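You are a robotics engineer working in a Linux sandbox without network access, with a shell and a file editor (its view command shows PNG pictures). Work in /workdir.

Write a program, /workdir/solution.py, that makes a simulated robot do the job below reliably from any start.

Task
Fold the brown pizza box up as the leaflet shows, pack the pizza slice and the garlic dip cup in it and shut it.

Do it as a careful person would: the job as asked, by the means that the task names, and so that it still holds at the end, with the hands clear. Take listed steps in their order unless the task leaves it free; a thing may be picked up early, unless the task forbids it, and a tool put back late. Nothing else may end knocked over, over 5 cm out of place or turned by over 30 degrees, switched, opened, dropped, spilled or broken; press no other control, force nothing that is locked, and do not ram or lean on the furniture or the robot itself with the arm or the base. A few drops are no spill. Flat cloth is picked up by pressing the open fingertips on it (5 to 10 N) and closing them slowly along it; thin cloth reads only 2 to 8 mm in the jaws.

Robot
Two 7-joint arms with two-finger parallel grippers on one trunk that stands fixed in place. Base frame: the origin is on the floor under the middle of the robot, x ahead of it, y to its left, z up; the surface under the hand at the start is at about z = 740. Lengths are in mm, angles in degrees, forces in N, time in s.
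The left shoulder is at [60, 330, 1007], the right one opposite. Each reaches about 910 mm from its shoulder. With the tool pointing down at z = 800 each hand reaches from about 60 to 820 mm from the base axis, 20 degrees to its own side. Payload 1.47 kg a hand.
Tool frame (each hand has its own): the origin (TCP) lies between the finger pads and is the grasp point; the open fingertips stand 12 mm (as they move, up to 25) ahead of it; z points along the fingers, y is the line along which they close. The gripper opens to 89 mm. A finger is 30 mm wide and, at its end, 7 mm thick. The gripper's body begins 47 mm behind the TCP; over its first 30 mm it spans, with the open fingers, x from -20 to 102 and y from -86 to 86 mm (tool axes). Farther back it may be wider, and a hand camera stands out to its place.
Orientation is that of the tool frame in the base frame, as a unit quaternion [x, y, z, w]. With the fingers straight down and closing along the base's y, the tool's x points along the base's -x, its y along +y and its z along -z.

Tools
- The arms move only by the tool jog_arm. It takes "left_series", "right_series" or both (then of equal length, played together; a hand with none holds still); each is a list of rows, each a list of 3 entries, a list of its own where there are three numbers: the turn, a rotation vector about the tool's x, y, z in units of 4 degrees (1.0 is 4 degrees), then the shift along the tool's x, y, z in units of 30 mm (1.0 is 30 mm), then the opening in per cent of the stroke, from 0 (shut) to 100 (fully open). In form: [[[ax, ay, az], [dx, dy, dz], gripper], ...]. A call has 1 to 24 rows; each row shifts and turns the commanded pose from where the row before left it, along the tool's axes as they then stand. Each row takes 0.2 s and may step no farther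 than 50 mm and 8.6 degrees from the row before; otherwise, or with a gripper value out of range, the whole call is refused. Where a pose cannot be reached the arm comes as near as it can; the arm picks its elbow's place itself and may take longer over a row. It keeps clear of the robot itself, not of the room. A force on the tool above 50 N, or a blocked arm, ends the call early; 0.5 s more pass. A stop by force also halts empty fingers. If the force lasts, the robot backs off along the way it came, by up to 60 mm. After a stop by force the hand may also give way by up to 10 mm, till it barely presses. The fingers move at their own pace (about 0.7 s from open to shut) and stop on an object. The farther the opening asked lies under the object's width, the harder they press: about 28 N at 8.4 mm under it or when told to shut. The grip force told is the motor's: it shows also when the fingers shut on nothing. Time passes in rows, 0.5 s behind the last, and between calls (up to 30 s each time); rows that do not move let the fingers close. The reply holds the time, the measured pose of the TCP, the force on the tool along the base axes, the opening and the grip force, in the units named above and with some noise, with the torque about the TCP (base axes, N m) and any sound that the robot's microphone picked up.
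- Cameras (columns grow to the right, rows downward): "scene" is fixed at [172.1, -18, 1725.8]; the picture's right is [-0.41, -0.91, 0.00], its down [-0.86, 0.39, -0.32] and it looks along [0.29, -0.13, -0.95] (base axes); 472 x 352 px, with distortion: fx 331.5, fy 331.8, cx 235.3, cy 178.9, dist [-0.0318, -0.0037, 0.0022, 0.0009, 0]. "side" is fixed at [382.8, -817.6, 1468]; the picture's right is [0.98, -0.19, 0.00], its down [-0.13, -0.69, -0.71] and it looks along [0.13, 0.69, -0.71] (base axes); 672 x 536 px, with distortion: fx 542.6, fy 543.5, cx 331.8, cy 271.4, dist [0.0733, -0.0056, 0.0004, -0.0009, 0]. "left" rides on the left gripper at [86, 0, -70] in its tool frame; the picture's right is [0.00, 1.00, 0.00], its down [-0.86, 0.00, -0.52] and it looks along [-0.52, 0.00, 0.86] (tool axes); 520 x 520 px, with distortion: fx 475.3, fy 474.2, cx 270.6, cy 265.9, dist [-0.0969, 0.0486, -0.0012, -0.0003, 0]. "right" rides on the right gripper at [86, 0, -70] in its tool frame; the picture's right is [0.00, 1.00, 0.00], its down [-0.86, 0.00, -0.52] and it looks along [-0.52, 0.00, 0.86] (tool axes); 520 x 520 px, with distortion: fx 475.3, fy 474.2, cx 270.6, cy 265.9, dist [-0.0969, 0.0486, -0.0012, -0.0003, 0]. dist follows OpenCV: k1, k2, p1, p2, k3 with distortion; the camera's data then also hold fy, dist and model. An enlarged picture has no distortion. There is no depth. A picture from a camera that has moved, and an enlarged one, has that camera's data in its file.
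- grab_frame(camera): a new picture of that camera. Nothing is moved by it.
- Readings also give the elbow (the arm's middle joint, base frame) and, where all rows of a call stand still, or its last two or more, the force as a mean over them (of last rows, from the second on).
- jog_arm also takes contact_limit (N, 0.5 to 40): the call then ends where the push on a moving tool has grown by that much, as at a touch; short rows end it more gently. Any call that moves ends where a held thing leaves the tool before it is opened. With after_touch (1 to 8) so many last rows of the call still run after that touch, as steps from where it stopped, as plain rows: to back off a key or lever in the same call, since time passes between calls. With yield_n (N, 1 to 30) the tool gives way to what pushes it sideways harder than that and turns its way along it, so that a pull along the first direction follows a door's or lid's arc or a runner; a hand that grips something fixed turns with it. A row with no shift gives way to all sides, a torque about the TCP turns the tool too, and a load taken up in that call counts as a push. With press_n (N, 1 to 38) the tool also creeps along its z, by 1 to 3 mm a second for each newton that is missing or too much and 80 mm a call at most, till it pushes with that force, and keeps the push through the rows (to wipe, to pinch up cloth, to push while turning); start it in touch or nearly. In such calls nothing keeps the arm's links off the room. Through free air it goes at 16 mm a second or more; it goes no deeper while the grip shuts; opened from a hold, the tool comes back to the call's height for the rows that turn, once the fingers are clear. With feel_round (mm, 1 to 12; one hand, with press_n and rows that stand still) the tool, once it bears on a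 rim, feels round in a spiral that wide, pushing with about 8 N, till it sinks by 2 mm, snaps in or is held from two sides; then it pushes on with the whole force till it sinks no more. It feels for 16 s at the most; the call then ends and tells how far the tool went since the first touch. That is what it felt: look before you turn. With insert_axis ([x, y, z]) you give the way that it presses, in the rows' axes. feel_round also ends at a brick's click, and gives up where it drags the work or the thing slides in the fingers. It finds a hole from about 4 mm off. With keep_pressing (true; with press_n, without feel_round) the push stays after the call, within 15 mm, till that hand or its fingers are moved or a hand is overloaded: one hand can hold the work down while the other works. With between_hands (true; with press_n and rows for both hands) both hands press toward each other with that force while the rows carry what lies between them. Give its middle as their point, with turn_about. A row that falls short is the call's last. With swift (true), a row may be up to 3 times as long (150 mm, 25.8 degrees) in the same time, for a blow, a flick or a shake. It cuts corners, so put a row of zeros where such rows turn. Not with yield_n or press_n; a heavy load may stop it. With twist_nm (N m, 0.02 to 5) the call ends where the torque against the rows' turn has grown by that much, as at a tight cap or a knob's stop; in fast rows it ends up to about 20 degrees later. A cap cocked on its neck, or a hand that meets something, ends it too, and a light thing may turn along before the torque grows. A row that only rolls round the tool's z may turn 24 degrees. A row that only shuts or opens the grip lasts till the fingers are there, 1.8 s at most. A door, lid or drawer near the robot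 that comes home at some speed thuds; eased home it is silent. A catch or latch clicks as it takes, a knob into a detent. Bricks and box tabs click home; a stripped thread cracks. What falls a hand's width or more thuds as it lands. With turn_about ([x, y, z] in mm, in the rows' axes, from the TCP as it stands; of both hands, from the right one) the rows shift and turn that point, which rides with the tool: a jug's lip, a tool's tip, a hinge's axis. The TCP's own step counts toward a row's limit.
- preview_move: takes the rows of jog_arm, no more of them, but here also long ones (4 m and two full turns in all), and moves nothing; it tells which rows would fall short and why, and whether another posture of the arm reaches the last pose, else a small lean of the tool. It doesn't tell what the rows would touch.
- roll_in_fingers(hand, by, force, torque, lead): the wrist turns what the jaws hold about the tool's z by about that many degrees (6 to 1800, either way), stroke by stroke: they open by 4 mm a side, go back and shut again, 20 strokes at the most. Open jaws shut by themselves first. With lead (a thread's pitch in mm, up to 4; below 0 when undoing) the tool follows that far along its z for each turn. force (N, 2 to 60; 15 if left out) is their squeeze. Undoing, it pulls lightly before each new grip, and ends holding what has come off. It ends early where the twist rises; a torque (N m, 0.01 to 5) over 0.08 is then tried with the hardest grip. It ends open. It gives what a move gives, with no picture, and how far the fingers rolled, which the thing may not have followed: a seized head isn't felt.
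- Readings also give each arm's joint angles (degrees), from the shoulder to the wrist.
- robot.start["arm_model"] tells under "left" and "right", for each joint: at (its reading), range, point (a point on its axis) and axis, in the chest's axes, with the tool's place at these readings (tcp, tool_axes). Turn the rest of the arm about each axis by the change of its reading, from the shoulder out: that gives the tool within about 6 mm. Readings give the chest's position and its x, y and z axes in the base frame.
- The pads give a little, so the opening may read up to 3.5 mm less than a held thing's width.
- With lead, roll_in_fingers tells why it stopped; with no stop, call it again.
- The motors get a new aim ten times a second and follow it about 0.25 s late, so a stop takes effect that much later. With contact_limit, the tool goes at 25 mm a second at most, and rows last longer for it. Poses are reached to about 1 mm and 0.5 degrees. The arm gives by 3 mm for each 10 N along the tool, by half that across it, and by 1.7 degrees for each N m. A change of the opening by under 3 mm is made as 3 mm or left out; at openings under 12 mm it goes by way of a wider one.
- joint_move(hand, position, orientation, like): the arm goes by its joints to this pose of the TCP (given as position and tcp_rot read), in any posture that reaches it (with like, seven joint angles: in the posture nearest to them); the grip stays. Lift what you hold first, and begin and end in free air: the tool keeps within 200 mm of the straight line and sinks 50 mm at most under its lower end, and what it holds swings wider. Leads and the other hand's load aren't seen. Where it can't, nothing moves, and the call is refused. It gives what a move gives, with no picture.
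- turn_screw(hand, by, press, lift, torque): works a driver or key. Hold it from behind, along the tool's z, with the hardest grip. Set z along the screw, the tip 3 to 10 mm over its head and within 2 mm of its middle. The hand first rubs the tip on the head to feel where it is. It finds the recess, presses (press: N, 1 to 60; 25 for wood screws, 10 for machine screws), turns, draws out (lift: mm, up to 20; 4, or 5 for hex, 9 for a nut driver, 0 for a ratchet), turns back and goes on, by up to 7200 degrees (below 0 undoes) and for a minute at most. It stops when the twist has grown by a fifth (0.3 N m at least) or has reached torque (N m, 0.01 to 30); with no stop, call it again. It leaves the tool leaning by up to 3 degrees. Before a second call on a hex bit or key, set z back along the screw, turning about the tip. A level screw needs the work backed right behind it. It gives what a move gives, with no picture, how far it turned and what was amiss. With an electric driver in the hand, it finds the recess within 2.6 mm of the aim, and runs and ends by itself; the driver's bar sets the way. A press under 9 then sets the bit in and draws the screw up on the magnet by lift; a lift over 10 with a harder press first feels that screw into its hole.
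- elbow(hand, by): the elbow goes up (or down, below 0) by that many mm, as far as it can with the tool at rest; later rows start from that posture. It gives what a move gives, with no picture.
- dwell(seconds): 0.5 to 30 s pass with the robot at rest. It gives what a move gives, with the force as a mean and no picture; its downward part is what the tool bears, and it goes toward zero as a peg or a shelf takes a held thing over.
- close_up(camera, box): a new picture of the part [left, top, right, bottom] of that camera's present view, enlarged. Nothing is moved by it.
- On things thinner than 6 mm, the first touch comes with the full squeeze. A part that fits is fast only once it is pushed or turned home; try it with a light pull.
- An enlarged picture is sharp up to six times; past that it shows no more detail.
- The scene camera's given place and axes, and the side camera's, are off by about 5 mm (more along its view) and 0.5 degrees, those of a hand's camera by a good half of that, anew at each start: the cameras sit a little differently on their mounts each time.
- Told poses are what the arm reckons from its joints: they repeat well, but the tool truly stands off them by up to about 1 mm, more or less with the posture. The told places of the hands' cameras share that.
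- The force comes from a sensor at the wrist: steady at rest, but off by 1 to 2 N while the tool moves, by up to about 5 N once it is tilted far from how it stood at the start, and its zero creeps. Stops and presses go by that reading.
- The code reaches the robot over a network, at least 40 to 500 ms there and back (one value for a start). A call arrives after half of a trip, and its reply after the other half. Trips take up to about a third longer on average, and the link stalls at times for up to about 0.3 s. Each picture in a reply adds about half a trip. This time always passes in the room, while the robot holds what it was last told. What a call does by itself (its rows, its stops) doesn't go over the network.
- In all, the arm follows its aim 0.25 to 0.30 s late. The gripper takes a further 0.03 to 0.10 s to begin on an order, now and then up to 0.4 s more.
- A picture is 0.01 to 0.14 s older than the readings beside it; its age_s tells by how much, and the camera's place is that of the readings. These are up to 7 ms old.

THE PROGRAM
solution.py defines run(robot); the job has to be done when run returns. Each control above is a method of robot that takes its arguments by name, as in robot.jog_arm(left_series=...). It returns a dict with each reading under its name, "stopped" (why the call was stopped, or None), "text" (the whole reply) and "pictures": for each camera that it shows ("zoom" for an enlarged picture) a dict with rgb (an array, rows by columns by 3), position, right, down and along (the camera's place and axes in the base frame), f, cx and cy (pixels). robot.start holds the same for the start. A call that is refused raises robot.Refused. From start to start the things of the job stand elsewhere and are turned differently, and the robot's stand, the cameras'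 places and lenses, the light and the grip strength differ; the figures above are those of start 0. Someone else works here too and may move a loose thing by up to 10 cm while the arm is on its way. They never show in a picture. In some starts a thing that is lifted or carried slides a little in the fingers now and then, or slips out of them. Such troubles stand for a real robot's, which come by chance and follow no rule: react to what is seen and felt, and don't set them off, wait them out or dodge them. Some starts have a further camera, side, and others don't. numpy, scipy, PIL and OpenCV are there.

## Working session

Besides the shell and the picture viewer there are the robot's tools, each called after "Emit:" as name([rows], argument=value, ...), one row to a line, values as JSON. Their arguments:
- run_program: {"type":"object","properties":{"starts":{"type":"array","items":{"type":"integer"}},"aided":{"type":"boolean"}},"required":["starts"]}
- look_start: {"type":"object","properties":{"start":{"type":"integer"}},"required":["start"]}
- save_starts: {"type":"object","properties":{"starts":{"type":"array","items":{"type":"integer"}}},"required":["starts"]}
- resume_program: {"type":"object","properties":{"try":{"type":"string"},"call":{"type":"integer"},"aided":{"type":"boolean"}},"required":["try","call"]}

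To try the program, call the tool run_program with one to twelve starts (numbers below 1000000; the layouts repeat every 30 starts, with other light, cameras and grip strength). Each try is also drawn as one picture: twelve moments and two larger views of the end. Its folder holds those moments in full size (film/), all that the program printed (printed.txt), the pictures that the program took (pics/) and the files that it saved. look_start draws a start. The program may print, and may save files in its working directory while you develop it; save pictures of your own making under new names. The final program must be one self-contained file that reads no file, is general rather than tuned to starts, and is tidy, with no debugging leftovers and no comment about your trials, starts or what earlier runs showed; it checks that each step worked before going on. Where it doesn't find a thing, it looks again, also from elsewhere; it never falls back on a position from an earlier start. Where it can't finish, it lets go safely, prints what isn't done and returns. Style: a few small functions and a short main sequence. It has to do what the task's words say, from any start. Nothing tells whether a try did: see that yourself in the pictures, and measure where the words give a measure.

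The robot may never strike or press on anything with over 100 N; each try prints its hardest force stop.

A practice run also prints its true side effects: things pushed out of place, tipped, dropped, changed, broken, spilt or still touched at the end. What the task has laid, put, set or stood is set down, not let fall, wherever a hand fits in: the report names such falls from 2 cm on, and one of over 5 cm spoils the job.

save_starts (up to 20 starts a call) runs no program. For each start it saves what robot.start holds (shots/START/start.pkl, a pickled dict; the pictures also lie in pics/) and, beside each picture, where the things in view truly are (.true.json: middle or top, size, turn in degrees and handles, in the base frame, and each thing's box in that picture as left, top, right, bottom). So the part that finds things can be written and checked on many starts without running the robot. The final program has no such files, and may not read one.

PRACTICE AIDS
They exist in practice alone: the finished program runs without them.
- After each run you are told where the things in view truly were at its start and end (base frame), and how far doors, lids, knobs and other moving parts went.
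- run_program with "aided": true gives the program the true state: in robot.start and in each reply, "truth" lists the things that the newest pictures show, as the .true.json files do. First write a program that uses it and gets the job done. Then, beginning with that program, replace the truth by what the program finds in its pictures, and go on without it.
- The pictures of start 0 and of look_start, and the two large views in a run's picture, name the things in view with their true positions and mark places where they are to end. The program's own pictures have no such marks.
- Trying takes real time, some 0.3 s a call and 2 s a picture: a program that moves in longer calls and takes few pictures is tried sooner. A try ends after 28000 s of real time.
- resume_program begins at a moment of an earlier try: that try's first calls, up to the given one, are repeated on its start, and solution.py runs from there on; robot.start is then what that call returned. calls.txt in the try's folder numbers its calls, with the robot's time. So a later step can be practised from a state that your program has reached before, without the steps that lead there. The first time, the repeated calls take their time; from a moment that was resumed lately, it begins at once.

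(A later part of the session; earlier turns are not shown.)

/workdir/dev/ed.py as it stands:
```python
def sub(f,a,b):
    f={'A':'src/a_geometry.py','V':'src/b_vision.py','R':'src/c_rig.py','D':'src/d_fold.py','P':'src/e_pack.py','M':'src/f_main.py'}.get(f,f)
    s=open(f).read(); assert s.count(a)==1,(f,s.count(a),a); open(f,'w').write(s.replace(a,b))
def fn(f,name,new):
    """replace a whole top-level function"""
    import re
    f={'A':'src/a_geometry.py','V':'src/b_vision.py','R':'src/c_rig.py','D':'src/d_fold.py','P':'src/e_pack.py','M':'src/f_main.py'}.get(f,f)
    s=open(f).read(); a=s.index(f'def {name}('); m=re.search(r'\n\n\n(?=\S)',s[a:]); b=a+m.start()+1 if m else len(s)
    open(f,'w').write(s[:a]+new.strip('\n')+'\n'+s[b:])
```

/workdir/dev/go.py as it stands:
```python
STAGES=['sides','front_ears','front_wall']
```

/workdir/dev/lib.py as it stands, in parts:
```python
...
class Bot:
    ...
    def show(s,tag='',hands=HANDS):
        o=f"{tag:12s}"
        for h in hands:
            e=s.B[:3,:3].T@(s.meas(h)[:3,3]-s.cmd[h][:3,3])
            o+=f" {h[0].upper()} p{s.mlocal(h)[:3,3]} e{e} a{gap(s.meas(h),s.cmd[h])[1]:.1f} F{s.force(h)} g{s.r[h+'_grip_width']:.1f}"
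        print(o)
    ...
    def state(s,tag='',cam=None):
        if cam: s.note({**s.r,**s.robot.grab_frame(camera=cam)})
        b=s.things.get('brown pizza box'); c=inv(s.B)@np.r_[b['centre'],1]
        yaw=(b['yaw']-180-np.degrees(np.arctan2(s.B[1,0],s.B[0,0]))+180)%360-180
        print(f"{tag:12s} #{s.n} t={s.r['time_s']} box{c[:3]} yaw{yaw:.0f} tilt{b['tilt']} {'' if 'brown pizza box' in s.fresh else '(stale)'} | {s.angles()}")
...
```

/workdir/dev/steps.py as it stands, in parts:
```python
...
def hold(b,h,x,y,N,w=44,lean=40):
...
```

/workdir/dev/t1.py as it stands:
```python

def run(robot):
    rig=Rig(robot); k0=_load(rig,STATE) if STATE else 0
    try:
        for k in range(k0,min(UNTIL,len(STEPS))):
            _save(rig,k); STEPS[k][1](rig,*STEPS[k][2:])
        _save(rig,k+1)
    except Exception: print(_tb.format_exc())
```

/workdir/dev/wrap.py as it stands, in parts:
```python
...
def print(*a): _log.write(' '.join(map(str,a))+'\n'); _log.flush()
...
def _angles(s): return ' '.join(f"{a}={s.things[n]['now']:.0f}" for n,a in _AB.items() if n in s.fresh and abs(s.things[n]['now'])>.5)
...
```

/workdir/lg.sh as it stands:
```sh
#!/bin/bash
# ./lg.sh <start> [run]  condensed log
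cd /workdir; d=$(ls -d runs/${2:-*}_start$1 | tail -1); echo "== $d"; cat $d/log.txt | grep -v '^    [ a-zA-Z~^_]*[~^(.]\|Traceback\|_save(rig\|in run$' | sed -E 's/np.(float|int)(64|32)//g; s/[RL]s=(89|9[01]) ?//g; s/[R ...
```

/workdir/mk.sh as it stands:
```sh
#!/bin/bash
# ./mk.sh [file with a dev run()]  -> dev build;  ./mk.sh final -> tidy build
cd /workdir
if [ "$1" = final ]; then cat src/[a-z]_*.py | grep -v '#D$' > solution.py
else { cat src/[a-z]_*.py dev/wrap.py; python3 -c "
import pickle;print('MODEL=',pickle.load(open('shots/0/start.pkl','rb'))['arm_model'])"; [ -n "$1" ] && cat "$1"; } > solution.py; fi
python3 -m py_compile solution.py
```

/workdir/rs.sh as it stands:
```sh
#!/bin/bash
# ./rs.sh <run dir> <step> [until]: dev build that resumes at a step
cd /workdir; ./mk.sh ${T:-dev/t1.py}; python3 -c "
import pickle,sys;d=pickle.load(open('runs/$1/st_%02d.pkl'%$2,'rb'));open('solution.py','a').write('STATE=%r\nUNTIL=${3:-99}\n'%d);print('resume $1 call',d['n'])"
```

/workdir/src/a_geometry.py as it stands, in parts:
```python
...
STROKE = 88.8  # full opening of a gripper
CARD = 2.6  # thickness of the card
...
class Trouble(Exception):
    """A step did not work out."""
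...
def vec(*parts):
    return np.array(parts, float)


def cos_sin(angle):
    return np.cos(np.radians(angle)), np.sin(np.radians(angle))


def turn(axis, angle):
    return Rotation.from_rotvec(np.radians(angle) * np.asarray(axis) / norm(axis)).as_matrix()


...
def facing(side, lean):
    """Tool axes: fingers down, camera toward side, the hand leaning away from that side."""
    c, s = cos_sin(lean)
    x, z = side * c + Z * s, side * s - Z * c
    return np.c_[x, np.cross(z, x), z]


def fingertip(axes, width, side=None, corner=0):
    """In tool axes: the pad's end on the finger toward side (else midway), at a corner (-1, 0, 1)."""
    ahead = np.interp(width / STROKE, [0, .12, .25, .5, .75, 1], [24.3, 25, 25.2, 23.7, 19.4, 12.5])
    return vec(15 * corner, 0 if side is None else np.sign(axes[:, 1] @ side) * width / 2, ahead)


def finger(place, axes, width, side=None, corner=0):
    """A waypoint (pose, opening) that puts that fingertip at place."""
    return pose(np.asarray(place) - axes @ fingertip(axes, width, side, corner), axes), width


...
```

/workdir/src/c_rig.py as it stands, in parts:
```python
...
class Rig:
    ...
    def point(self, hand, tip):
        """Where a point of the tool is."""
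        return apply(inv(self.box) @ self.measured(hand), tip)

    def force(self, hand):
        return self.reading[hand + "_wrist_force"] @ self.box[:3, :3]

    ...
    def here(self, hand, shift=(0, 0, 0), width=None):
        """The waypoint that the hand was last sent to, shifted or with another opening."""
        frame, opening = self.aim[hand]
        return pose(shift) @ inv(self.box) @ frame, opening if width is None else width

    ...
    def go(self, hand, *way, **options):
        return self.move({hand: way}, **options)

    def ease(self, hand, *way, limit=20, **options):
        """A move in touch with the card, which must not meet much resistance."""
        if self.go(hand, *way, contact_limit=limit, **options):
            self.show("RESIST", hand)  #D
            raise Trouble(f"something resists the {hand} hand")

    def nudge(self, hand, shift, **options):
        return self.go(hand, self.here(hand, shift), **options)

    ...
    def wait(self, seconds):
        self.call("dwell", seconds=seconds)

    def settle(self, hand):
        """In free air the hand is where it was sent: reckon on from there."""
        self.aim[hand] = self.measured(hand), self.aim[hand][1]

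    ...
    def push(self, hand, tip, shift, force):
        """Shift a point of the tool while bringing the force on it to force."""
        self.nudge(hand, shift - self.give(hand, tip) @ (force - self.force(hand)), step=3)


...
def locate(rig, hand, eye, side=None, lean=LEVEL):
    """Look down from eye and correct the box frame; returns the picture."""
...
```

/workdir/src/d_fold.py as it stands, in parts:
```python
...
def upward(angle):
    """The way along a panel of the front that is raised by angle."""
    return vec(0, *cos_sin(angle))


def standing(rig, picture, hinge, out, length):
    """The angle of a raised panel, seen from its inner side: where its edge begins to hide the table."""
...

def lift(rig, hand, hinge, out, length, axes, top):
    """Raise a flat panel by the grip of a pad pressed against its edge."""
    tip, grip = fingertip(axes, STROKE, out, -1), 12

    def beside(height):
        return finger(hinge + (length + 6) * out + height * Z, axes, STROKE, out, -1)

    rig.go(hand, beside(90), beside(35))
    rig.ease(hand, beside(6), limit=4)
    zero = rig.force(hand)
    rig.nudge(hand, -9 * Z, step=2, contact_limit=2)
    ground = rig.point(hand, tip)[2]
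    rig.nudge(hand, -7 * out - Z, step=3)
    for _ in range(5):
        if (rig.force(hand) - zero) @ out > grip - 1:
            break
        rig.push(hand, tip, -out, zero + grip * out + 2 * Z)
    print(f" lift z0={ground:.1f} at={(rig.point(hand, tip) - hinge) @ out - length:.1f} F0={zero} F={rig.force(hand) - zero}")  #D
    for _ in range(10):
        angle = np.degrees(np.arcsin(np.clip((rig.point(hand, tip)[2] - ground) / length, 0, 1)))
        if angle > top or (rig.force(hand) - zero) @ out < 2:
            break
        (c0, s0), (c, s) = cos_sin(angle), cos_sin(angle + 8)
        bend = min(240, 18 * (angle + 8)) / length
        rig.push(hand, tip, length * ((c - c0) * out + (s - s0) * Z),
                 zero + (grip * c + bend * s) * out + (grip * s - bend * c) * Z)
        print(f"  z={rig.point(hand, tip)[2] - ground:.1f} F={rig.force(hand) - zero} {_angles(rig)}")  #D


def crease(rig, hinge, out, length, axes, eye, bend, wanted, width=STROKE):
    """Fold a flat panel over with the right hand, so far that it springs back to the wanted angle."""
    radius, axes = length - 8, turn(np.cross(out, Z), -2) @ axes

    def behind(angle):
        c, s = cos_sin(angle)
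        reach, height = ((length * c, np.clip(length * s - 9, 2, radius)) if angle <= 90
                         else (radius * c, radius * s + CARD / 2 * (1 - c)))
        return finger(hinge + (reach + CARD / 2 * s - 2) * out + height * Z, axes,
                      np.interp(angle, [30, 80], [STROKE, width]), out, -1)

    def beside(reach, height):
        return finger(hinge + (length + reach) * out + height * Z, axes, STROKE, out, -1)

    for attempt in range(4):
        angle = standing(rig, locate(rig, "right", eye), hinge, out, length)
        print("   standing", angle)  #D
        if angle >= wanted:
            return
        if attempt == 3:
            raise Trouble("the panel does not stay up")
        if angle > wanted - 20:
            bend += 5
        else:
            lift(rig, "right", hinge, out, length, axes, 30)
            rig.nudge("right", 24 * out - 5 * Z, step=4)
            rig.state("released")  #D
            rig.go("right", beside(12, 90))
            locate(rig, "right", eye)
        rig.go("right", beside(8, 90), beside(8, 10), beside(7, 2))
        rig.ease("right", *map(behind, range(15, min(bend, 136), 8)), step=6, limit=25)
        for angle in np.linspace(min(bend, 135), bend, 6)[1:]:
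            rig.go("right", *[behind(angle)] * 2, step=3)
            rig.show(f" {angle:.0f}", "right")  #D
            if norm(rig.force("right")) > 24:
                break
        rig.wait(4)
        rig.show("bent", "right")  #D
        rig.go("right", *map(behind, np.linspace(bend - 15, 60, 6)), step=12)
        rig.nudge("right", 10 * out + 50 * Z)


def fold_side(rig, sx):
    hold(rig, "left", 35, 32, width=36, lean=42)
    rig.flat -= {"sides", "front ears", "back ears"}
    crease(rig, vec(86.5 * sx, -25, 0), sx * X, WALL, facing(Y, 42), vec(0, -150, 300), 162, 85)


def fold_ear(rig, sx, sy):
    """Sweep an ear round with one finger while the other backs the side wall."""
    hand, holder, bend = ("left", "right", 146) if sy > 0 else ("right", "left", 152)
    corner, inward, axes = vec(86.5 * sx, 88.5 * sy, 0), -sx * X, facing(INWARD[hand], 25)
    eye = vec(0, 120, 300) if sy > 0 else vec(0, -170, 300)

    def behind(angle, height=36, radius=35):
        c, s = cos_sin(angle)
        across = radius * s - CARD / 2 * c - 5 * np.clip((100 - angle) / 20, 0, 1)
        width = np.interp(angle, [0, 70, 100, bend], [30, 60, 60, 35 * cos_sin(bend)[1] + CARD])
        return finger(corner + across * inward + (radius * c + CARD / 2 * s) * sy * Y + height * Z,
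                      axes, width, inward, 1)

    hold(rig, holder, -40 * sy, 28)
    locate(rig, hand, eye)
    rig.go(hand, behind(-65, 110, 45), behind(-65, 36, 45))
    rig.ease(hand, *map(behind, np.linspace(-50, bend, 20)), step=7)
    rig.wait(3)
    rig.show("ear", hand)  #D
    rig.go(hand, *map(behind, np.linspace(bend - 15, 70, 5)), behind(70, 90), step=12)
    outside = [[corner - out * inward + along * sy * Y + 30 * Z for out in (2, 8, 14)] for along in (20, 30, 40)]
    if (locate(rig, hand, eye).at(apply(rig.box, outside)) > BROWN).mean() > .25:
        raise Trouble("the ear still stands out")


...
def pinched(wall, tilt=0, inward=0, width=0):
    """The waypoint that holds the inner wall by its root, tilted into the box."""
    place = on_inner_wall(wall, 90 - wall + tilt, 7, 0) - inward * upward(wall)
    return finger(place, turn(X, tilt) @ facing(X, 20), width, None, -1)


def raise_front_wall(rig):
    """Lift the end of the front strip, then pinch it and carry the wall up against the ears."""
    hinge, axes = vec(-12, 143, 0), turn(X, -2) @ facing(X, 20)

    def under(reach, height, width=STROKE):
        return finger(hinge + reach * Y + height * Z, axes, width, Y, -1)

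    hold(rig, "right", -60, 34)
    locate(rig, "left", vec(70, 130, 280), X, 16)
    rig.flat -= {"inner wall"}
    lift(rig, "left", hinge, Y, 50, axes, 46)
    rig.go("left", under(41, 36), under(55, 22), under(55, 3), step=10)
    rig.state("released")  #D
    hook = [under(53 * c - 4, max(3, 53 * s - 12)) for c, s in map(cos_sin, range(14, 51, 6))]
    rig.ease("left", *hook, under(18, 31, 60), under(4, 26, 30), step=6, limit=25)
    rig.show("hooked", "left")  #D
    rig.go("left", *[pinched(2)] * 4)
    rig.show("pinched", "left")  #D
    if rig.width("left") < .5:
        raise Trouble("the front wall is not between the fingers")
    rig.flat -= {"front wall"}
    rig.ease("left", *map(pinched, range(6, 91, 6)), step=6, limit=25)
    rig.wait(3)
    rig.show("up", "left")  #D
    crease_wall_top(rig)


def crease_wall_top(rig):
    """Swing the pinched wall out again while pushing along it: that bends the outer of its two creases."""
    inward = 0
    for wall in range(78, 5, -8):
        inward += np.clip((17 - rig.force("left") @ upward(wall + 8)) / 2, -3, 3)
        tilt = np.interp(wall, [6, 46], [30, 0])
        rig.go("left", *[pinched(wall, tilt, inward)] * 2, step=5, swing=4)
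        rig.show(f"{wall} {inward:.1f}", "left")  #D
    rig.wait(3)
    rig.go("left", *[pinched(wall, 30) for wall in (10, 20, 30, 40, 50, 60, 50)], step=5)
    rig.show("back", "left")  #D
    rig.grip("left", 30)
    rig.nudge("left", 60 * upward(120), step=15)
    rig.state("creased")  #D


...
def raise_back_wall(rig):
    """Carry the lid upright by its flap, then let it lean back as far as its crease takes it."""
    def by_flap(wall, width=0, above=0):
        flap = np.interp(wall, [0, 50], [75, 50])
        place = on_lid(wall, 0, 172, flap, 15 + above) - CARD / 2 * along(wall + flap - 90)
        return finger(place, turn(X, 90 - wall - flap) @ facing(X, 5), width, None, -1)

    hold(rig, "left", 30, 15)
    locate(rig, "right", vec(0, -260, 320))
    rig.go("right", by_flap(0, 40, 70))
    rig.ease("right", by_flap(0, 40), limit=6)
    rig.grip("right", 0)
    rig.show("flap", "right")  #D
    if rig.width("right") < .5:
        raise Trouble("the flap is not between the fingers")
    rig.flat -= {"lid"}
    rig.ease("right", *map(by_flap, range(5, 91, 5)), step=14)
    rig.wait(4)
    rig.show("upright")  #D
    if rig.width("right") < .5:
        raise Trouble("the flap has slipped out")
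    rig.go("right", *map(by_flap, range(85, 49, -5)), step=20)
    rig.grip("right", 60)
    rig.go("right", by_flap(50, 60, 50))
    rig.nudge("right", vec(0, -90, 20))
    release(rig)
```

```bash
cd /workdir && cat > /tmp/e.py <<'EOF'
import sys; sys.path.insert(0,'dev')
from ed import *
fn('D','lift','''
def lift(rig, hand, hinge, out, length, axes, top):
    """Raise a flat panel by the grip of a pad pressed against its edge; it springs part way back."""
    tip, grip = fingertip(axes, STROKE, out, -1), 12

    def beside(height):
        return finger(hinge + (length + 6) * out + height * Z, axes, STROKE, out, -1)

    rig.go(hand, beside(90), beside(35))
    rig.ease(hand, beside(6), limit=4)
    zero = rig.force(hand)
    rig.nudge(hand, -9 * Z, step=2, contact_limit=2)
    ground = rig.point(hand, tip)[2]
    rig.nudge(hand, -7 * out - Z, step=3)
    for _ in range(5):
        if (rig.force(hand) - zero) @ out > grip - 1:
            break
        rig.push(hand, tip, -out, zero + grip * out + 2 * Z)
    print(f" lift z0={ground:.1f} at={(rig.point(hand, tip) - hinge) @ out - length:.1f} F0={zero} F={rig.force(hand) - zero}")  #D
    for _ in range(10):
        angle = np.degrees(np.arcsin(np.clip((rig.point(hand, tip)[2] - ground) / length, 0, 1)))
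        if angle > top or (rig.force(hand) - zero) @ out < 2:
            break
        (c0, s0), (c, s) = cos_sin(angle), cos_sin(angle + 8)
        bend = min(240, 18 * (angle + 8)) / length
        rig.push(hand, tip, length * ((c - c0) * out + (s - s0) * Z),
                 zero + (grip * c + bend * s) * out + (grip * s - bend * c) * Z)
        print(f"  z={rig.point(hand, tip)[2] - ground:.1f} F={rig.force(hand) - zero} {_angles(rig)}")  #D
    rig.go(hand, beside(max(8, rig.point(hand, tip)[2] - 5)), beside(ground + 2), step=5)
    rig.settle(hand)
    rig.state("released")  #D


def hook(rig, hand, out, length):
    """Feel for the edge of the lifted panel and swing it up steeply; the pad cannot slide on it."""
    rig.nudge(hand, -22 * out, step=3, contact_limit=2.5)
    rig.show("edge", hand)  #D
    c0, s0 = cos_sin(14)
    rig.ease(hand, *[rig.here(hand, (length * (c - c0) - 1.5) * out + length * (s - s0) * Z)
                     for c, s in map(cos_sin, range(14, 69, 6))], step=6, limit=25)
    rig.show("hook", hand)  #D
''')
fn('D','crease','''
def crease(rig, hinge, out, length, axes, eye, bend, wanted, width=STROKE):
    """Fold a flat panel over with the right hand, so far that it springs back to the wanted angle."""
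    radius, axes = length - 8, turn(np.cross(out, Z), -2) @ axes

    def behind(angle, above=0):
        c, s = cos_sin(angle)
        reach, height = ((length * c, length * s - 9) if angle <= 90
                         else (radius * c, radius * s + CARD / 2 * (1 - c)))
        return finger(hinge + (reach + CARD / 2 * s - 2) * out + (height + above) * Z, axes, width, out, -1)

    for attempt in range(4):
        angle = standing(rig, locate(rig, "right", eye), hinge, out, length)
        print("   standing", angle)  #D
        if angle >= wanted:
            return
        if attempt == 3:
            raise Trouble("the panel does not stay up")
        if angle > 60:
            bend += 5
            rig.go("right", behind(35, 70), behind(35))
        else:
            lift(rig, "right", hinge, out, length, axes, 30)
            hook(rig, "right", out, length)
        rig.ease("right", *map(behind, range(75, min(bend, 136), 8)), step=6, limit=25)
        for angle in np.linspace(min(bend, 135), bend, 6)[1:]:
            rig.go("right", *[behind(angle)] * 2, step=3)
            rig.show(f" {angle:.0f}", "right")  #D
            if norm(rig.force("right")) > 24:
                break
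        rig.wait(4)
        rig.show("bent", "right")  #D
        rig.go("right", *map(behind, np.linspace(bend - 15, 60, 6)), step=12)
        rig.nudge("right", 10 * out + 50 * Z)
''')
sub('D','162, 85)','162, 80)')
sub('D','''    rig.go("left", under(41, 36), under(55, 22), under(55, 3), step=10)
    rig.state("released")  #D
    hook = [under(53 * c - 4, max(3, 53 * s - 12)) for c, s in map(cos_sin, range(14, 51, 6))]
    rig.ease("left", *hook, under(18, 31, 60), under(4, 26, 30), step=6, limit=25)
''','''    hook(rig, "left", Y, 50)
    rig.ease("left", finger(hinge + vec(0, 4, 26), axes, 30, Y, -1), step=3, limit=25)
''')
sub('D','''
    def under(reach, height, width=STROKE):
        return finger(hinge + reach * Y + height * Z, axes, width, Y, -1)

''','')
EOF
python3 /tmp/e.py && ./rs.sh 042_start13 6 8
```

```text
resume 042_start13 call 125
```

Emit:
resume_program(try="042_start13", call=125, aided=true)

```text
start 13: the program ran to its end; ended at 302 s after 46 calls; force stops 0; side effects: lunch box is still touched; picture: runs/054_start13/film.png
truly, at the start (base frame, mm): brown pizza box middle [369.0, -182.0, 741.0], turned -178.0 degrees; pizza slice middle [493.0, 158.0, 750.0], turned 92.0 degrees; brown pizza box inside top [369.0, -183.0, 743.0], turned -178.0 degrees; garlic dip cup middle [434.0, 63.0, 752.0], turned -105.0 degrees; pizza box leaflet middle [728.0, -173.0, 873.0], turned -72.0 degrees; brown pizza box left back ear middle [484.0, -293.0, 741.0], turned to 0.0 degrees (shut 90.0, open 0.0); brown pizza box inner wall middle [363.0, -12.0, 741.0], turned to 0.0 degrees (shut 90.0, open 0.0); brown pizza box wall top middle [364.0, -39.0, 741.0], turned to -0.0 degrees (shut 90.0, open 0.0); brown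 pizza box left front ear middle [475.0, -60.0, 741.0], turned to -0.0 degrees (shut 90.0, open 0.0); brown pizza box left side middle [480.0, -178.0, 741.0], turned to 0.0 degrees (shut 90.0, open 0.0); brown pizza box left lid wing middle [478.0, -407.0, 741.0], turned to 0.0 degrees (shut 90.0, open 0.0); brown pizza box front wall middle [365.0, -66.0, 741.0], turned to -0.0 degrees (shut 90.0, open 0.0); brown pizza box back wall middle [373.0, -297.0, 741.0], turned to -0.0 degrees (shut 90.0, open 0.0); brown pizza box lid middle [377.0, -408.0, 741.0], turned to 0.0 degrees (shut 90.0, open 0.0); brown pizza box right front ear middle [254.0, -68.0, 741.0], turned to -0.0 degrees (shut 90.0, open 0.0); brown pizza box lid flap middle [381.0, -514.0, 741.0], turned to 0.0 degrees (shut 90.0, open 0.0)
truly, at the end (base frame, mm): brown pizza box middle [404.0, -203.0, 741.0], turned -178.0 degrees; pizza slice middle [493.0, 158.0, 750.0], turned 92.0 degrees; brown pizza box inside top [404.0, -205.0, 743.0], turned -178.0 degrees; garlic dip cup middle [434.0, 63.0, 752.0], turned -105.0 degrees; brown pizza box back wall middle [408.0, -319.0, 742.0], turned to 0.5 degrees (shut 90.0, open 0.0); brown pizza box inner wall middle [400.0, -70.0, 792.0], turned to 1.5 degrees (shut 90.0, open 0.0); brown pizza box right side middle [316.0, -206.0, 766.0], turned to 85.8 degrees (shut 90.0, open 0.0); brown pizza box right back ear middle [304.0, -317.0, 764.0], turned to -35.2 degrees (shut 90.0, open 0.0); brown pizza box left back ear middle [507.0, -313.0, 764.0], turned to -23.2 degrees (shut 90.0, open 0.0); brown pizza box left side middle [493.0, -201.0, 765.0], turned to 83.6 degrees (shut 90.0, open 0.0); brown pizza box right front ear middle [342.0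, -114.0, 768.0], turned to 83.6 degrees (shut 90.0, open 0.0); brown pizza box wall top middle [400.0, -68.0, 765.0], turned to 67.4 degrees (shut 90.0, open 0.0); brown pizza box left front ear middle [462.0, -109.0, 769.0], turned to 81.9 degrees (shut 90.0, open 0.0); brown pizza box front wall middle [401.0, -90.0, 752.0], turned to 24.7 degrees (shut 90.0, open 0.0); brown pizza box lid middle [411.0, -430.0, 742.0], turned to -0.5 degrees (shut 90.0, open 0.0); brown pizza box right lid wing middle [310.0, -436.0, 742.0], turned to 0.1 degrees (shut 90.0, open 0.0)
truly, parts that move: brown pizza box left back ear turns from 90 (shut) to 0 (open) degrees: 0 at the start, -23.2 to 0 on the way, -23.2 at the end; brown pizza box inner wall turns from 90 (shut) to 0 (open) degrees: 0 at the start, -7.6 to 17.4 on the way, 1.5 at the end; brown pizza box wall top turns from 90 (shut) to 0 (open) degrees: -0 at the start, -0 to 119.1 on the way, 67.4 at the end; brown pizza box left front ear turns from 90 (shut) to 0 (open) degrees: -0 at the start, -0 to 88.9 on the way, 81.9 at the end; brown pizza box left side turns from 90 (shut) to 0 (open) degrees: 0 at the start, 0 to 86.1 on the way, 83.6 at the end; brown pizza box left lid wing turns from 90 (shut) to 0 (open) degrees: 0 at the start, 0 to 0.1 on the way, 0.1 at the end; brown pizza box front wall turns from 90 (shut) to 0 (open) degrees: -0 at the start, -0.1 to 85.7 on the way, 24.7 at the end; brown pizza box back wall turns from 90 (shut) to 0 (open) degrees: -0 at the start, -0 to 0.5 on the way, 0.5 at the end
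```

```bash
cd /workdir && ./lg.sh 13 | grep -v '^ #\|^ z=' | sed -E 's/[RL]s=8[2-8] //g'
```

```text
== runs/054_start13
STEP 6 front wall #125 t=220 at [403.5 -200.8] 1
hold R p[-1.7 -66.2 27.8] F[-1.5 0.8 34.1] g45.6 | Rfe=84 Lfe=82 
locate 80 #139 t=244 box[0.9 -0.2] yaw-0.2 | Rfe=84 Lfe=82 
 lift z0=-0.3 at=-1.7 F0=[-0.3 -0.3 0.4] F=[0.3 11.5 3.9]
released #150 t=261 box[1.8 -2.3] yaw-0.2 | Rfe=84 Lfe=82 wt=10 iw=3 
edge L p[-2. 145.2 19.9] F[0. 0.2 0.3] g88.8 | Rfe=84 Lfe=82 wt=10 iw=3 
hook L p[-0.3 115.6 54.3] e[1.7 1.7 0.1] F[-0.6 4.4 2.4] g88.8 | Rfe=84 Lfe=82 fw=4 wt=48 iw=16 
hooked L p[-6.1 133.1 54.2] e[0.2 0.1 -0.6] F[-0.2 2.1 0.8] g30.9 | Rfe=84 Lfe=82 fw=8 wt=58 iw=14 
pinched L p[-5.6 140.2 45.1] e[0.6 -2.2 1.7] F[1.2 -2.4 2.5] g3.1 | Rfe=84 Lfe=82 wt=72 iw=17 
up L p[-5.5 91.7 93.] e[0.7 0.2 2.2] F[-0.2 3.5 2.9] g2.7 | fw=86 wt=12 iw=-8 
78 3.0 L p[-5.9 100.3 91.7] e[0.3 -1.5 5.] F[-0.3 3.3 7.8] g2.7 | fw=76 wt=20 iw=-6 
70 6.0 L p[-5.9 105.9 90.] e[0.3 -1.5 8.] F[-2.2 5.2 12.4] g2.7 | fw=69 wt=27 iw=-5 
62 7.8 L p[-5.8 112.5 86.4] e[0.5 -0. 8.5] F[-2.4 8.9 16.] g3.1 | Lfe=84 fw=60 wt=36 iw=-5 
54 7.1 L p[-5.7 119.3 81.8] e[0.5 1.1 6.6] F[-3.9 9. 12.9] g3.1 | Rfe=84 Lfe=82 fw=50 wt=44 iw=-3 
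46 7.8 L p[-5.7 124.7 76.4] e[0.5 2.5 5.4] F[-3.4 10.3 12.] g3.1 | Rfe=84 Lfe=82 fw=40 wt=52 iw=-2 
38 8.4 L p[-5.6 124.7 70.2] e[0.6 3.4 3.7] F[-2.6 11.9 10.8] g3.1 | Rfe=84 Lfe=82 fw=32 wt=63 iw=2 
30 8.9 L p[-5.6 123.1 64.9] e[0.6 3.4 3.7] F[-1.3 9.6 8.7] g3.1 | Rfe=84 Lfe=82 fw=26 wt=73 iw=5 
22 11.1 L p[-5.8 121.1 56.6] e[0.4 5.1 2.1] F[-1.9 10.9 8.] g3.1 | Rfe=84 Lfe=82 fw=17 wt=88 iw=4 
14 13.0 L p[-5.8 117.8 48.] e[0.5 6.1 0.2] F[-1.3 11.7 6.5] g3.1 | Rfe=84 Lfe=82 fw=9 wt=104 iw=3 
6 15.0 L p[-5.3 113.5 39.6] e[0.9 6.8 -1.4] F[-2.3 13.7 4.3] g3.1 | Rfe=84 Lfe=82 fw=1 wt=119 iw=2 
back L p[-6.6 102. 73.3] e[-0.4 -2.5 -1.4] F[3.5 -3.3 -3.1] g3.1 | Rfe=84 Lfe=82 fw=45 wt=70 iw=4 
creased #170 t=300 box[0.8 -2.2] yaw0.8 | Rfe=84 Lfe=82 fw=25 wt=67 iw=2 
STEP 7 inner wall #170 t=300 at [403.1 -200.8] 1
 >> left hand out of reach, approached as far as the arm can: row 1 (row 1: the arm would meet the other arm; short by 13.0 mm and 5.0 degrees)
 line 765, in roll_front_wall
 line 479, in locate
 line 378, in go
 line 369, in move
<run_path>.Trouble: the left arm does not reach
```

```bash
cd /workdir && grep -n "hold(" dev/steps.py dev/e*.py dev/go.py | head -20; cat > /tmp/e.py <<'EOF'
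import sys; sys.path.insert(0,'dev')
from ed import *
sub('D','tilt = np.interp(wall, [6, 46], [30, 0])','tilt = np.interp(wall, [6, 38], [20, 0])')
sub('D','''    rig.go("left", *[pinched(wall, 30) for wall in (10, 20, 30, 40, 50, 60, 50)], step=5)
    rig.show("back", "left")  #D
    rig.grip("left", 30)
    rig.nudge("left", 60 * upward(120), step=15)
''','''    rig.go("left", *[pinched(wall, 20) for wall in range(10, 91, 10)], step=5)
    rig.show("back", "left")  #D
    rig.wait(2)
    rig.go("left", *[pinched(wall, 10) for wall in (75, 60)], step=5)
    rig.grip("left", 50)
    rig.go("left", finger([-12, 125, 125], facing(X, 20), 50))
''')
sub('D','hold(rig, holder, -40 * sy, 28)','hold(rig, holder, -60 if sy > 0 else 15, 34)')
sub('D','hold(rig, "left", 30, 15)','hold(rig, "left", 15, 15)')
EOF
python3 /tmp/e.py && ./mk.sh dev/t1.py && for s in 13 0 2; do python3 dev/mock2.py $s 2>&1 | tail -3; done; cat dev/mock2.py | head -60
```

```text
dev/steps.py:6:def hold(b,h,x,y,N,w=44,lean=40):
dev/steps.py:54:    hold(b,'left',0,35,32,w=36,lean=42)
dev/steps.py:67:    b.true_box(); b.nudge('left',A(0,80,30)); hold(b,'right',0,-40,30,lean=45)
dev/steps.py:107:    b.go('left',(pose([0,110,140],facing(-Y,42)),44)); b.state('',cam='left'); b.true_box(); hold(b,'left',0,40,25,lean=45)
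dev/steps.py:117:    b.go('left',finger([0,-178,110],facing(-Y,42),36,None,-1)); hold(b,'left',0,-178,32,w=36,lean=42)
dev/steps.py:132:    hold(b,'left',0,30,15,lean=45)
dev/e3.py:8:    hold(b,'left'); b.state()
dev/e5.py:7:    hold(b,'left',32); b.state()
dev/e6.py:7:    hold(b,'left',32); b.state()
13 calls 438 time 622 close {321: 8, 322: 3, 323: 3, 324: 2, 326: 1, 327: 2} short []
0 calls 439 time 626 close {322: 8, 323: 3, 324: 3, 325: 2, 326: 15, 327: 2, 328: 4} short []
2 calls 414 time 591 close {297: 7, 298: 2, 299: 3, 300: 2, 302: 1, 303: 2} short []
"""dry run of the new program: kinematics only, vision and touch faked"""
import sys;sys.path.insert(0,'/workdir/dev')
from mock import *
os.makedirs('/tmp/mock',exist_ok=True); os.chdir('/tmp/mock')
def dry(n,place=None,entry='run'):
    g={}; exec(compile(open('/workdir/solution.py').read(),'solution','exec'),g); m=Mock(n); b=[t for t in m.truth if t['name']=='brown pizza box'][0]
    T0=g['on_table'](*b['centre'][:2],b['yaw']-180) if place is None else g['on_table'](*place[:3]); st={'box':None,'k':0}
    def find_box(brown,flat):
        return T0 if st['box'] is None else st['rig'].box
    def best_place(brown,box,flat):
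        st['box']=1
        if place is not None: return box if 'slots' in flat or len(place)<4 else g['on_table'](place[0],place[3],place[2])
        return g['on_table'](450,-115,0)
    def standing(*a): st['k']+=1; return 90 if st['k']%2==0 else 30
    def find_food(p,name,inside=False):
        t=[t for t in m.truth if t["name"].endswith(name)][0]; return g["on_table"](*t["centre"][:2],t["yaw"]+90)
    class Pic:
        def at(s,p,*a): return np.zeros(np.shape(p)[:-1])
    R=g['Rig']; mv=R.move
    def move(s,ways,**k):
        st['rig']=s
        try: r=mv(s,ways,**k)
        except g['Trouble'] as e: r=False
        s.heard='click click'
        return r or k.get('contact_limit') in(2,3,8)
    R.move=move; R.picture=lambda s,h:(s.call('dwell',seconds=0),Pic())[1]; w=R.width; R.width=lambda s,h:max(w(s,h),3)
    g.update(find_box=find_box,best_place=best_place,standing=standing,table_map=lambda *p:None,find_food=find_food,fit_box=lambda p,box,*a,**k:(box,999))
    g.update(st.get('extra',{})); 
    if 'MOCK' in g: g['MOCK'](g,m)
    g[entry](m); g['_log'].flush(); L=open('log.txt').read()
    if 'Traceback' in L: print(L[L.index('Traceback'):][:900])
    return m
if __name__=='__main__':
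    for a in sys.argv[1:]:
        p=eval(a); m=dry(p) if isinstance(p,int) else dry(1,p)
        print(a,'calls',m.n,'time',round(m.t),'close',clearance(m) if not os.environ.get('FAST') else '','short',m.short)
```

Emit:
run_program(starts=[13,2,10,21], aided=true)

```text
start 13: the program ran to its end; ended at 333 s after 200 calls; force stops 0; side effects: lunch box is still touched; picture: runs/055_start13/film.png
truly, at the start (base frame, mm): brown pizza box middle [369.0, -182.0, 741.0], turned -178.0 degrees; pizza slice middle [493.0, 158.0, 750.0], turned 92.0 degrees; brown pizza box inside top [369.0, -183.0, 743.0], turned -178.0 degrees; garlic dip cup middle [434.0, 63.0, 752.0], turned -105.0 degrees; pizza box leaflet middle [728.0, -173.0, 873.0], turned -72.0 degrees; brown pizza box left back ear middle [484.0, -293.0, 741.0], turned to 0.0 degrees (shut 90.0, open 0.0); brown pizza box inner wall middle [363.0, -12.0, 741.0], turned to 0.0 degrees (shut 90.0, open 0.0); brown pizza box wall top middle [364.0, -39.0, 741.0], turned to -0.0 degrees (shut 90.0, open 0.0); brown pizza box left front ear middle [475.0, -60.0, 741.0], turned to -0.0 degrees (shut 90.0, open 0.0); brown pizza box left side middle [480.0, -178.0, 741.0], turned to 0.0 degrees (shut 90.0, open 0.0); brown pizza box left lid wing middle [478.0, -407.0, 741.0], turned to 0.0 degrees (shut 90.0, open 0.0); brown pizza box front wall middle [365.0, -66.0, 741.0], turned to -0.0 degrees (shut 90.0, open 0.0); brown pizza box back wall middle [373.0, -297.0, 741.0], turned to -0.0 degrees (shut 90.0, open 0.0); brown pizza box lid middle [377.0, -408.0, 741.0], turned to 0.0 degrees (shut 90.0, open 0.0); brown pizza box right front ear middle [254.0, -68.0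, 741.0], turned to -0.0 degrees (shut 90.0, open 0.0); brown pizza box lid flap middle [381.0, -514.0, 741.0], turned to 0.0 degrees (shut 90.0, open 0.0)
truly, at the end (base frame, mm): brown pizza box middle [413.0, -211.0, 741.0], turned -178.0 degrees; pizza slice middle [493.0, 158.0, 750.0], turned 92.0 degrees; brown pizza box inside top [413.0, -213.0, 743.0], turned -178.0 degrees; garlic dip cup middle [434.0, 63.0, 752.0], turned -105.0 degrees; brown pizza box back wall middle [417.0, -327.0, 742.0], turned to 0.6 degrees (shut 90.0, open 0.0); brown pizza box inner wall middle [410.0, -111.0, 796.0], turned to 73.3 degrees (shut 90.0, open 0.0); brown pizza box left back ear middle [511.0, -323.0, 765.0], turned to -11.9 degrees (shut 90.0, open 0.0); brown pizza box right side middle [327.0, -214.0, 766.0], turned to 90.2 degrees (shut 90.0, open 0.0); brown pizza box right back ear middle [317.0, -326.0, 765.0], turned to -30.2 degrees (shut 90.0, open 0.0); brown pizza box left side middle [501.0, -209.0, 766.0], turned to 86.2 degrees (shut 90.0, open 0.0); brown pizza box wall top middle [409.0, -90.0, 783.0], turned to 29.9 degrees (shut 90.0, open 0.0); brown pizza box front wall middle [409.0, -105.0, 761.0], turned to 52.0 degrees (shut 90.0, open 0.0); brown pizza box right front ear middle [353.0, -124.0, 765.0], turned to 87.5 degrees (shut 90.0, open 0.0); brown pizza box left front ear middle [469.0, -119.0, 767.0], turned to 84.4 degrees (shut 90.0, open 0.0); brown pizza box lid middle [421.0, -438.0, 742.0], turned to -0.6 degrees (shut 90.0, open 0.0); brown pizza box right lid wing middle [320.0, -444.0, 742.0], turned to 0.1 degrees (shut 90.0, open 0.0)
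truly, parts that move: brown pizza box left back ear turns from 90 (shut) to 0 (open) degrees: 0 at the start, -27.9 to 0.1 on the way, -11.9 at the end; brown pizza box inner wall turns from 90 (shut) to 0 (open) degrees: 0 at the start, -3.5 to 126.8 on the way, 73.3 at the end; brown pizza box wall top turns from 90 (shut) to 0 (open) degrees: -0 at the start, -0 to 58.7 on the way, 29.9 at the end; brown pizza box left front ear turns from 90 (shut) to 0 (open) degrees: -0 at the start, -27.9 to 143.5 on the way, 84.4 at the end; brown pizza box left side turns from 90 (shut) to 0 (open) degrees: 0 at the start, 0 to 146.7 on the way, 86.2 at the end; brown pizza box left lid wing turns from 90 (shut) to 0 (open) degrees: 0 at the start, 0 to 0.2 on the way, 0.1 at the end; brown pizza box front wall turns from 90 (shut) to 0 (open) degrees: -0 at the start, -0.1 to 90.6 on the way, 52 at the end; brown pizza box back wall turns from 90 (shut) to 0 (open) degrees: -0 at the start, -0 to 1.3 on the way, 0.6 at the end

start 2: the program ran to its end; ended at 373 s after 199 calls; force stops 0; side effects: lunch box is still touched; picture: runs/055_start2/film.png
truly, at the start (base frame, mm): brown pizza box middle [523.0, -254.0, 741.0], turned 180.0 degrees; pizza slice middle [547.0, 105.0, 750.0], turned -133.0 degrees; brown pizza box inside top [523.0, -256.0, 743.0], turned 180.0 degrees; garlic dip cup middle [598.0, -4.0, 752.0], turned -122.0 degrees; brown pizza box right side middle [412.0, -254.0, 741.0], turned to 0.0 degrees (shut 90.0, open 0.0); brown pizza box right back ear middle [412.0, -369.0, 741.0], turned to 0.0 degrees (shut 90.0, open 0.0); brown pizza box right front ear middle [413.0, -136.0, 741.0], turned to -0.0 degrees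 (shut 90.0, open 0.0); brown pizza box inner wall middle [524.0, -84.0, 741.0], turned to 0.0 degrees (shut 90.0, open 0.0); brown pizza box wall top middle [523.0, -111.0, 741.0], turned to -0.0 degrees (shut 90.0, open 0.0); brown pizza box back wall middle [523.0, -370.0, 741.0], turned to -0.0 degrees (shut 90.0, open 0.0); brown pizza box front wall middle [523.0, -138.0, 741.0], turned to -0.0 degrees (shut 90.0, open 0.0); brown pizza box right lid wing middle [421.0, -483.0, 741.0], turned to 0.0 degrees (shut 90.0, open 0.0); brown pizza box lid middle [522.0, -480.0, 741.0], turned to 0.0 degrees (shut 90.0, open 0.0); brown pizza box left side middle [634.0, -254.0, 741.0], turned to 0.0 degrees (shut 90.0, open 0.0); brown pizza box left back ear middle [633.0, -370.0, 741.0], turned to 0.0 degrees (shut 90.0, open 0.0); brown pizza box left front ear middle [634.0, -137.0, 741.0], turned to -0.0 degrees (shut 90.0, open 0.0)
truly, at the end (base frame, mm): brown pizza box middle [465.0, -215.0, 741.0], turned 180.0 degrees; pizza slice middle [547.0, 105.0, 750.0], turned -133.0 degrees; brown pizza box inside top [465.0, -217.0, 743.0], turned 180.0 degrees; garlic dip cup middle [598.0, -4.0, 752.0], turned -122.0 degrees; brown pizza box back wall middle [464.0, -331.0, 742.0], turned to 0.5 degrees (shut 90.0, open 0.0); brown pizza box inner wall middle [466.0, -106.0, 807.0], turned to 2.4 degrees (shut 90.0, open 0.0); brown pizza box right side middle [379.0, -215.0, 766.0], turned to 90.8 degrees (shut 90.0, open 0.0); brown pizza box left back ear middle [558.0, -330.0, 765.0], turned to -12.1 degrees (shut 90.0, open 0.0); brown pizza box right back ear middle [364.0, -326.0, 766.0], turned to -32.7 degrees (shut 90.0, open 0.0); brown pizza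 box left side middle [553.0, -216.0, 766.0], turned to 86.5 degrees (shut 90.0, open 0.0); brown pizza box wall top middle [466.0, -96.0, 783.0], turned to 59.5 degrees (shut 90.0, open 0.0); brown pizza box front wall middle [466.0, -109.0, 761.0], turned to 52.1 degrees (shut 90.0, open 0.0); brown pizza box right front ear middle [409.0, -126.0, 765.0], turned to 88.0 degrees (shut 90.0, open 0.0); brown pizza box left front ear middle [524.0, -125.0, 767.0], turned to 84.7 degrees (shut 90.0, open 0.0); brown pizza box lid middle [464.0, -442.0, 742.0], turned to -0.5 degrees (shut 90.0, open 0.0); brown pizza box right lid wing middle [363.0, -444.0, 742.0], turned to 0.3 degrees (shut 90.0, open 0.0)
truly, parts that move: brown pizza box right side turns from 90 (shut) to 0 (open) degrees: 0 at the start, 0 to 156.2 on the way, 90.8 at the end; brown pizza box right back ear turns from 90 (shut) to 0 (open) degrees: 0 at the start, -63.5 to 0 on the way, -32.7 at the end; brown pizza box right front ear turns from 90 (shut) to 0 (open) degrees: -0 at the start, -63.6 to 146 on the way, 88 at the end; brown pizza box inner wall turns from 90 (shut) to 0 (open) degrees: 0 at the start, -7.9 to 17.8 on the way, 2.4 at the end; brown pizza box wall top turns from 90 (shut) to 0 (open) degrees: -0 at the start, -0 to 105.2 on the way, 59.5 at the end; brown pizza box back wall turns from 90 (shut) to 0 (open) degrees: -0 at the start, -0 to 0.5 on the way, 0.5 at the end; brown pizza box front wall turns from 90 (shut) to 0 (open) degrees: -0 at the start, -0.1 to 90.7 on the way, 52.1 at the end; brown pizza box right lid wing turns from 90 (shut) to 0 (open) degrees: 0 at the start, 0 to 0.4 on the way, 0.3 at the end

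start 10: the program ran to its end; ended at 468 s after 270 calls; force stops 0; side effects: lunch box is still touched; picture: runs/055_start10/film.png
truly, at the start (base frame, mm): brown pizza box middle [619.0, -76.0, 741.0], turned -172.0 degrees; pizza slice middle [577.0, 204.0, 750.0], turned 7.0 degrees; brown pizza box inside top [619.0, -77.0, 743.0], turned -172.0 degrees; garlic dip cup middle [476.0, 120.0, 752.0], turned -98.0 degrees; brown pizza box inner wall middle [595.0, 93.0, 741.0], turned to 0.0 degrees (shut 90.0, open 0.0); brown pizza box right front ear middle [493.0, 25.0, 741.0], turned to -0.0 degrees (shut 90.0, open 0.0); brown pizza box wall top middle [599.0, 66.0, 741.0], turned to -0.0 degrees (shut 90.0, open 0.0); brown pizza box front wall middle [603.0, 39.0, 741.0], turned to -0.0 degrees (shut 90.0, open 0.0); brown pizza box right side middle [510.0, -92.0, 741.0], turned to 0.0 degrees (shut 90.0, open 0.0); brown pizza box right back ear middle [527.0, -205.0, 741.0], turned to 0.0 degrees (shut 90.0, open 0.0); brown pizza box left front ear middle [712.0, 57.0, 741.0], turned to -0.0 degrees (shut 90.0, open 0.0); brown pizza box back wall middle [636.0, -190.0, 741.0], turned to -0.0 degrees (shut 90.0, open 0.0); brown pizza box right lid wing middle [553.0, -317.0, 741.0], turned to 0.0 degrees (shut 90.0, open 0.0)
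truly, at the end (base frame, mm): brown pizza box middle [536.0, -158.0, 741.0], turned -180.0 degrees; pizza slice middle [577.0, 204.0, 750.0], turned 7.0 degrees; brown pizza box inside top [536.0, -160.0, 743.0], turned -180.0 degrees; garlic dip cup middle [476.0, 120.0, 752.0], turned -98.0 degrees; brown pizza box back wall middle [536.0, -274.0, 742.0], turned to 0.5 degrees (shut 90.0, open 0.0); brown pizza box inner wall middle [536.0, -50.0, 807.0], turned to 2.6 degrees (shut 90.0, open 0.0); brown pizza box right side middle [450.0, -158.0, 766.0], turned to 90.4 degrees (shut 90.0, open 0.0); brown pizza box left back ear middle [629.0, -273.0, 765.0], turned to -8.3 degrees (shut 90.0, open 0.0); brown pizza box right back ear middle [435.0, -269.0, 765.0], turned to -33.6 degrees (shut 90.0, open 0.0); brown pizza box left side middle [625.0, -158.0, 766.0], turned to 84.9 degrees (shut 90.0, open 0.0); brown pizza box wall top middle [536.0, -38.0, 783.0], turned to 60.3 degrees (shut 90.0, open 0.0); brown pizza box front wall middle [536.0, -52.0, 761.0], turned to 52.4 degrees (shut 90.0, open 0.0); brown pizza box right front ear middle [479.0, -69.0, 765.0], turned to 87.7 degrees (shut 90.0, open 0.0); brown pizza box left front ear middle [596.0, -66.0, 768.0], turned to 83.5 degrees (shut 90.0, open 0.0); brown pizza box lid middle [537.0, -384.0, 742.0], turned to -0.6 degrees (shut 90.0, open 0.0); brown pizza box right lid wing middle [436.0, -388.0, 742.0], turned to 0.2 degrees (shut 90.0, open 0.0)
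truly, parts that move: brown pizza box inner wall turns from 90 (shut) to 0 (open) degrees: 0 at the start, -7.9 to 19.3 on the way, 2.6 at the end; brown pizza box right front ear turns from 90 (shut) to 0 (open) degrees: -0 at the start, -65.3 to 145.8 on the way, 87.7 at the end; brown pizza box wall top turns from 90 (shut) to 0 (open) degrees: -0 at the start, -0 to 107 on the way, 60.3 at the end; brown pizza box front wall turns from 90 (shut) to 0 (open) degrees: -0 at the start, -0.1 to 91 on the way, 52.4 at the end; brown pizza box right side turns from 90 (shut) to 0 (open) degrees: 0 at the start, 0 to 156.8 on the way, 90.4 at the end; brown pizza box right back ear turns from 90 (shut) to 0 (open) degrees: 0 at the start, -65.3 to 0.1 on the way, -33.6 at the end; brown pizza box left front ear turns from 90 (shut) to 0 (open) degrees: -0 at the start, -23.1 to 145.6 on the way, 83.5 at the end; brown pizza box back wall turns from 90 (shut) to 0 (open) degrees: -0 at the start, -0 to 0.5 on the way, 0.5 at the end

start 21: the program ran to its end; ended at 489 s after 253 calls; force stops 0; side effects: lunch box is still touched; picture: runs/055_start21/film.png
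truly, at the start (base frame, mm): brown pizza box middle [356.0, -142.0, 741.0], turned -165.0 degrees; pizza slice middle [467.0, 212.0, 750.0], turned 87.0 degrees; brown pizza box inside top [356.0, -144.0, 743.0], turned -165.0 degrees; garlic dip cup middle [337.0, 178.0, 752.0], turned 39.0 degrees; brown pizza box left front ear middle [432.0, 0.0, 741.0], turned to -0.0 degrees (shut 90.0, open 0.0); brown pizza box back wall middle [386.0, -254.0, 741.0], turned to -0.0 degrees (shut 90.0, open 0.0); brown pizza box left back ear middle [492.0, -224.0, 741.0], turned to 0.0 degrees (shut 90.0, open 0.0); brown pizza box left side middle [462.0, -113.0, 741.0], turned to 0.0 degrees (shut 90.0, open 0.0); brown pizza box inner wall middle [311.0, 22.0, 741.0], turned to 0.0 degrees (shut 90.0, open 0.0); brown pizza box wall top middle [318.0, -4.0, 741.0], turned to -0.0 degrees (shut 90.0, open 0.0); brown pizza box front wall middle [325.0, -30.0, 741.0], turned to -0.0 degrees (shut 90.0, open 0.0); brown pizza box right back ear middle [279.0, -282.0, 741.0], turned to 0.0 degrees (shut 90.0, open 0.0); brown pizza box lid middle [415.0, -360.0, 741.0], turned to 0.0 degrees (shut 90.0, open 0.0); brown pizza box left lid wing middle [513.0, -337.0, 741.0], turned to 0.0 degrees (shut 90.0, open 0.0); brown pizza box right side middle [249.0, -171.0, 741.0], turned to 0.0 degrees (shut 90.0, open 0.0); brown pizza box right lid wing middle [318.0, -390.0, 741.0], turned to 0.0 degrees (shut 90.0, open 0.0)
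truly, at the end (base frame, mm): brown pizza box middle [438.0, -130.0, 741.0], turned -175.0 degrees; pizza slice middle [467.0, 212.0, 750.0], turned 87.0 degrees; brown pizza box inside top [438.0, -132.0, 743.0], turned -175.0 degrees; garlic dip cup middle [337.0, 178.0, 752.0], turned 39.0 degrees; brown pizza box back wall middle [448.0, -245.0, 742.0], turned to 0.5 degrees (shut 90.0, open 0.0); brown pizza box inner wall middle [428.0, -23.0, 807.0], turned to 3.2 degrees (shut 90.0, open 0.0); brown pizza box left back ear middle [541.0, -236.0, 765.0], turned to -10.8 degrees (shut 90.0, open 0.0); brown pizza box right side middle [352.0, -138.0, 766.0], turned to 90.7 degrees (shut 90.0, open 0.0); brown pizza box left side middle [526.0, -122.0, 766.0], turned to 86.0 degrees (shut 90.0, open 0.0); brown pizza box right back ear middle [348.0, -250.0, 766.0], turned to -32.0 degrees (shut 90.0, open 0.0); brown pizza box wall top middle [427.0, -11.0, 783.0], turned to 62.2 degrees (shut 90.0, open 0.0); brown pizza box front wall middle [428.0, -24.0, 761.0], turned to 52.1 degrees (shut 90.0, open 0.0); brown pizza box right front ear middle [373.0, -46.0, 765.0], turned to 87.9 degrees (shut 90.0, open 0.0); brown pizza box left front ear middle [489.0, -34.0, 767.0], turned to 84.3 degrees (shut 90.0, open 0.0); brown pizza box lid middle [458.0, -355.0, 742.0], turned to -0.5 degrees (shut 90.0, open 0.0); brown pizza box left lid wing middle [559.0, -349.0, 742.0], turned to 0.1 degrees (shut 90.0, open 0.0)
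truly, parts that move: brown pizza box left front ear turns from 90 (shut) to 0 (open) degrees: -0 at the start, -27 to 143.4 on the way, 84.3 at the end; brown pizza box back wall turns from 90 (shut) to 0 (open) degrees: -0 at the start, -0 to 0.5 on the way, 0.5 at the end; brown pizza box left back ear turns from 90 (shut) to 0 (open) degrees: 0 at the start, -27 to 0.2 on the way, -10.8 at the end; brown pizza box left side turns from 90 (shut) to 0 (open) degrees: 0 at the start, 0 to 145.9 on the way, 86 at the end; brown pizza box inner wall turns from 90 (shut) to 0 (open) degrees: 0 at the start, -11.1 to 31.9 on the way, 3.2 at the end; brown pizza box wall top turns from 90 (shut) to 0 (open) degrees: -0 at the start, -0 to 109.7 on the way, 62.2 at the end; brown pizza box front wall turns from 90 (shut) to 0 (open) degrees: -0 at the start, -0.1 to 90.7 on the way, 52.1 at the end; brown pizza box right back ear turns from 90 (shut) to 0 (open) degrees: 0 at the start, -62.4 to 0 on the way, -32 at the end
```

```bash
cd /workdir; for s in 13 2 10 21; do ./lg.sh $s | grep 'STEP\|Trouble\|line \|>>\|==' | tail -7; done
```

```text
STEP 3 far side wall #76 t=127 at [415.9 -211.1] 3
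STEP 4 near front ear #103 t=170 at [410.7 -211.8] 2
STEP 5 far front ear #122 t=207 at [410.6 -210.9] 2
STEP 6 front wall #130 t=225 at [412. -211.5] 2
STEP 7 inner wall #166 t=291 at [411.7 -211.] 2
 line 795, in roll_front_wall
<run_path>.Trouble: the tabs do not click in
STEP 3 far side wall #75 t=130 at [467. -212.7] 0
STEP 4 near front ear #102 t=176 at [463.3 -213.1] -1
STEP 5 far front ear #121 t=216 at [464.1 -213.2] -1
STEP 6 front wall #129 t=233 at [464.2 -213.3] -1
STEP 7 inner wall #165 t=303 at [463.6 -213.1] -1
 line 795, in roll_front_wall
<run_path>.Trouble: the tabs do not click in
STEP 3 far side wall #147 t=241 at [540.1 -156.] 1
STEP 4 near front ear #174 t=283 at [533.3 -155.8] -0
STEP 5 far front ear #193 t=320 at [535.3 -155.9] -0
STEP 6 front wall #201 t=337 at [535.2 -156.] -0
STEP 7 inner wall #236 t=402 at [534.7 -155.5] -0
 line 795, in roll_front_wall
<run_path>.Trouble: the tabs do not click in
STEP 3 far side wall #127 t=232 at [445.7 -125.8] 6
STEP 4 near front ear #155 t=282 at [439.3 -127.5] 5
STEP 5 far front ear #174 t=322 at [436.8 -128.5] 5
STEP 6 front wall #182 t=341 at [437.4 -128.1] 5
STEP 7 inner wall #219 t=415 at [437. -128.] 5
 line 795, in roll_front_wall
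<run_path>.Trouble: the tabs do not click in
```

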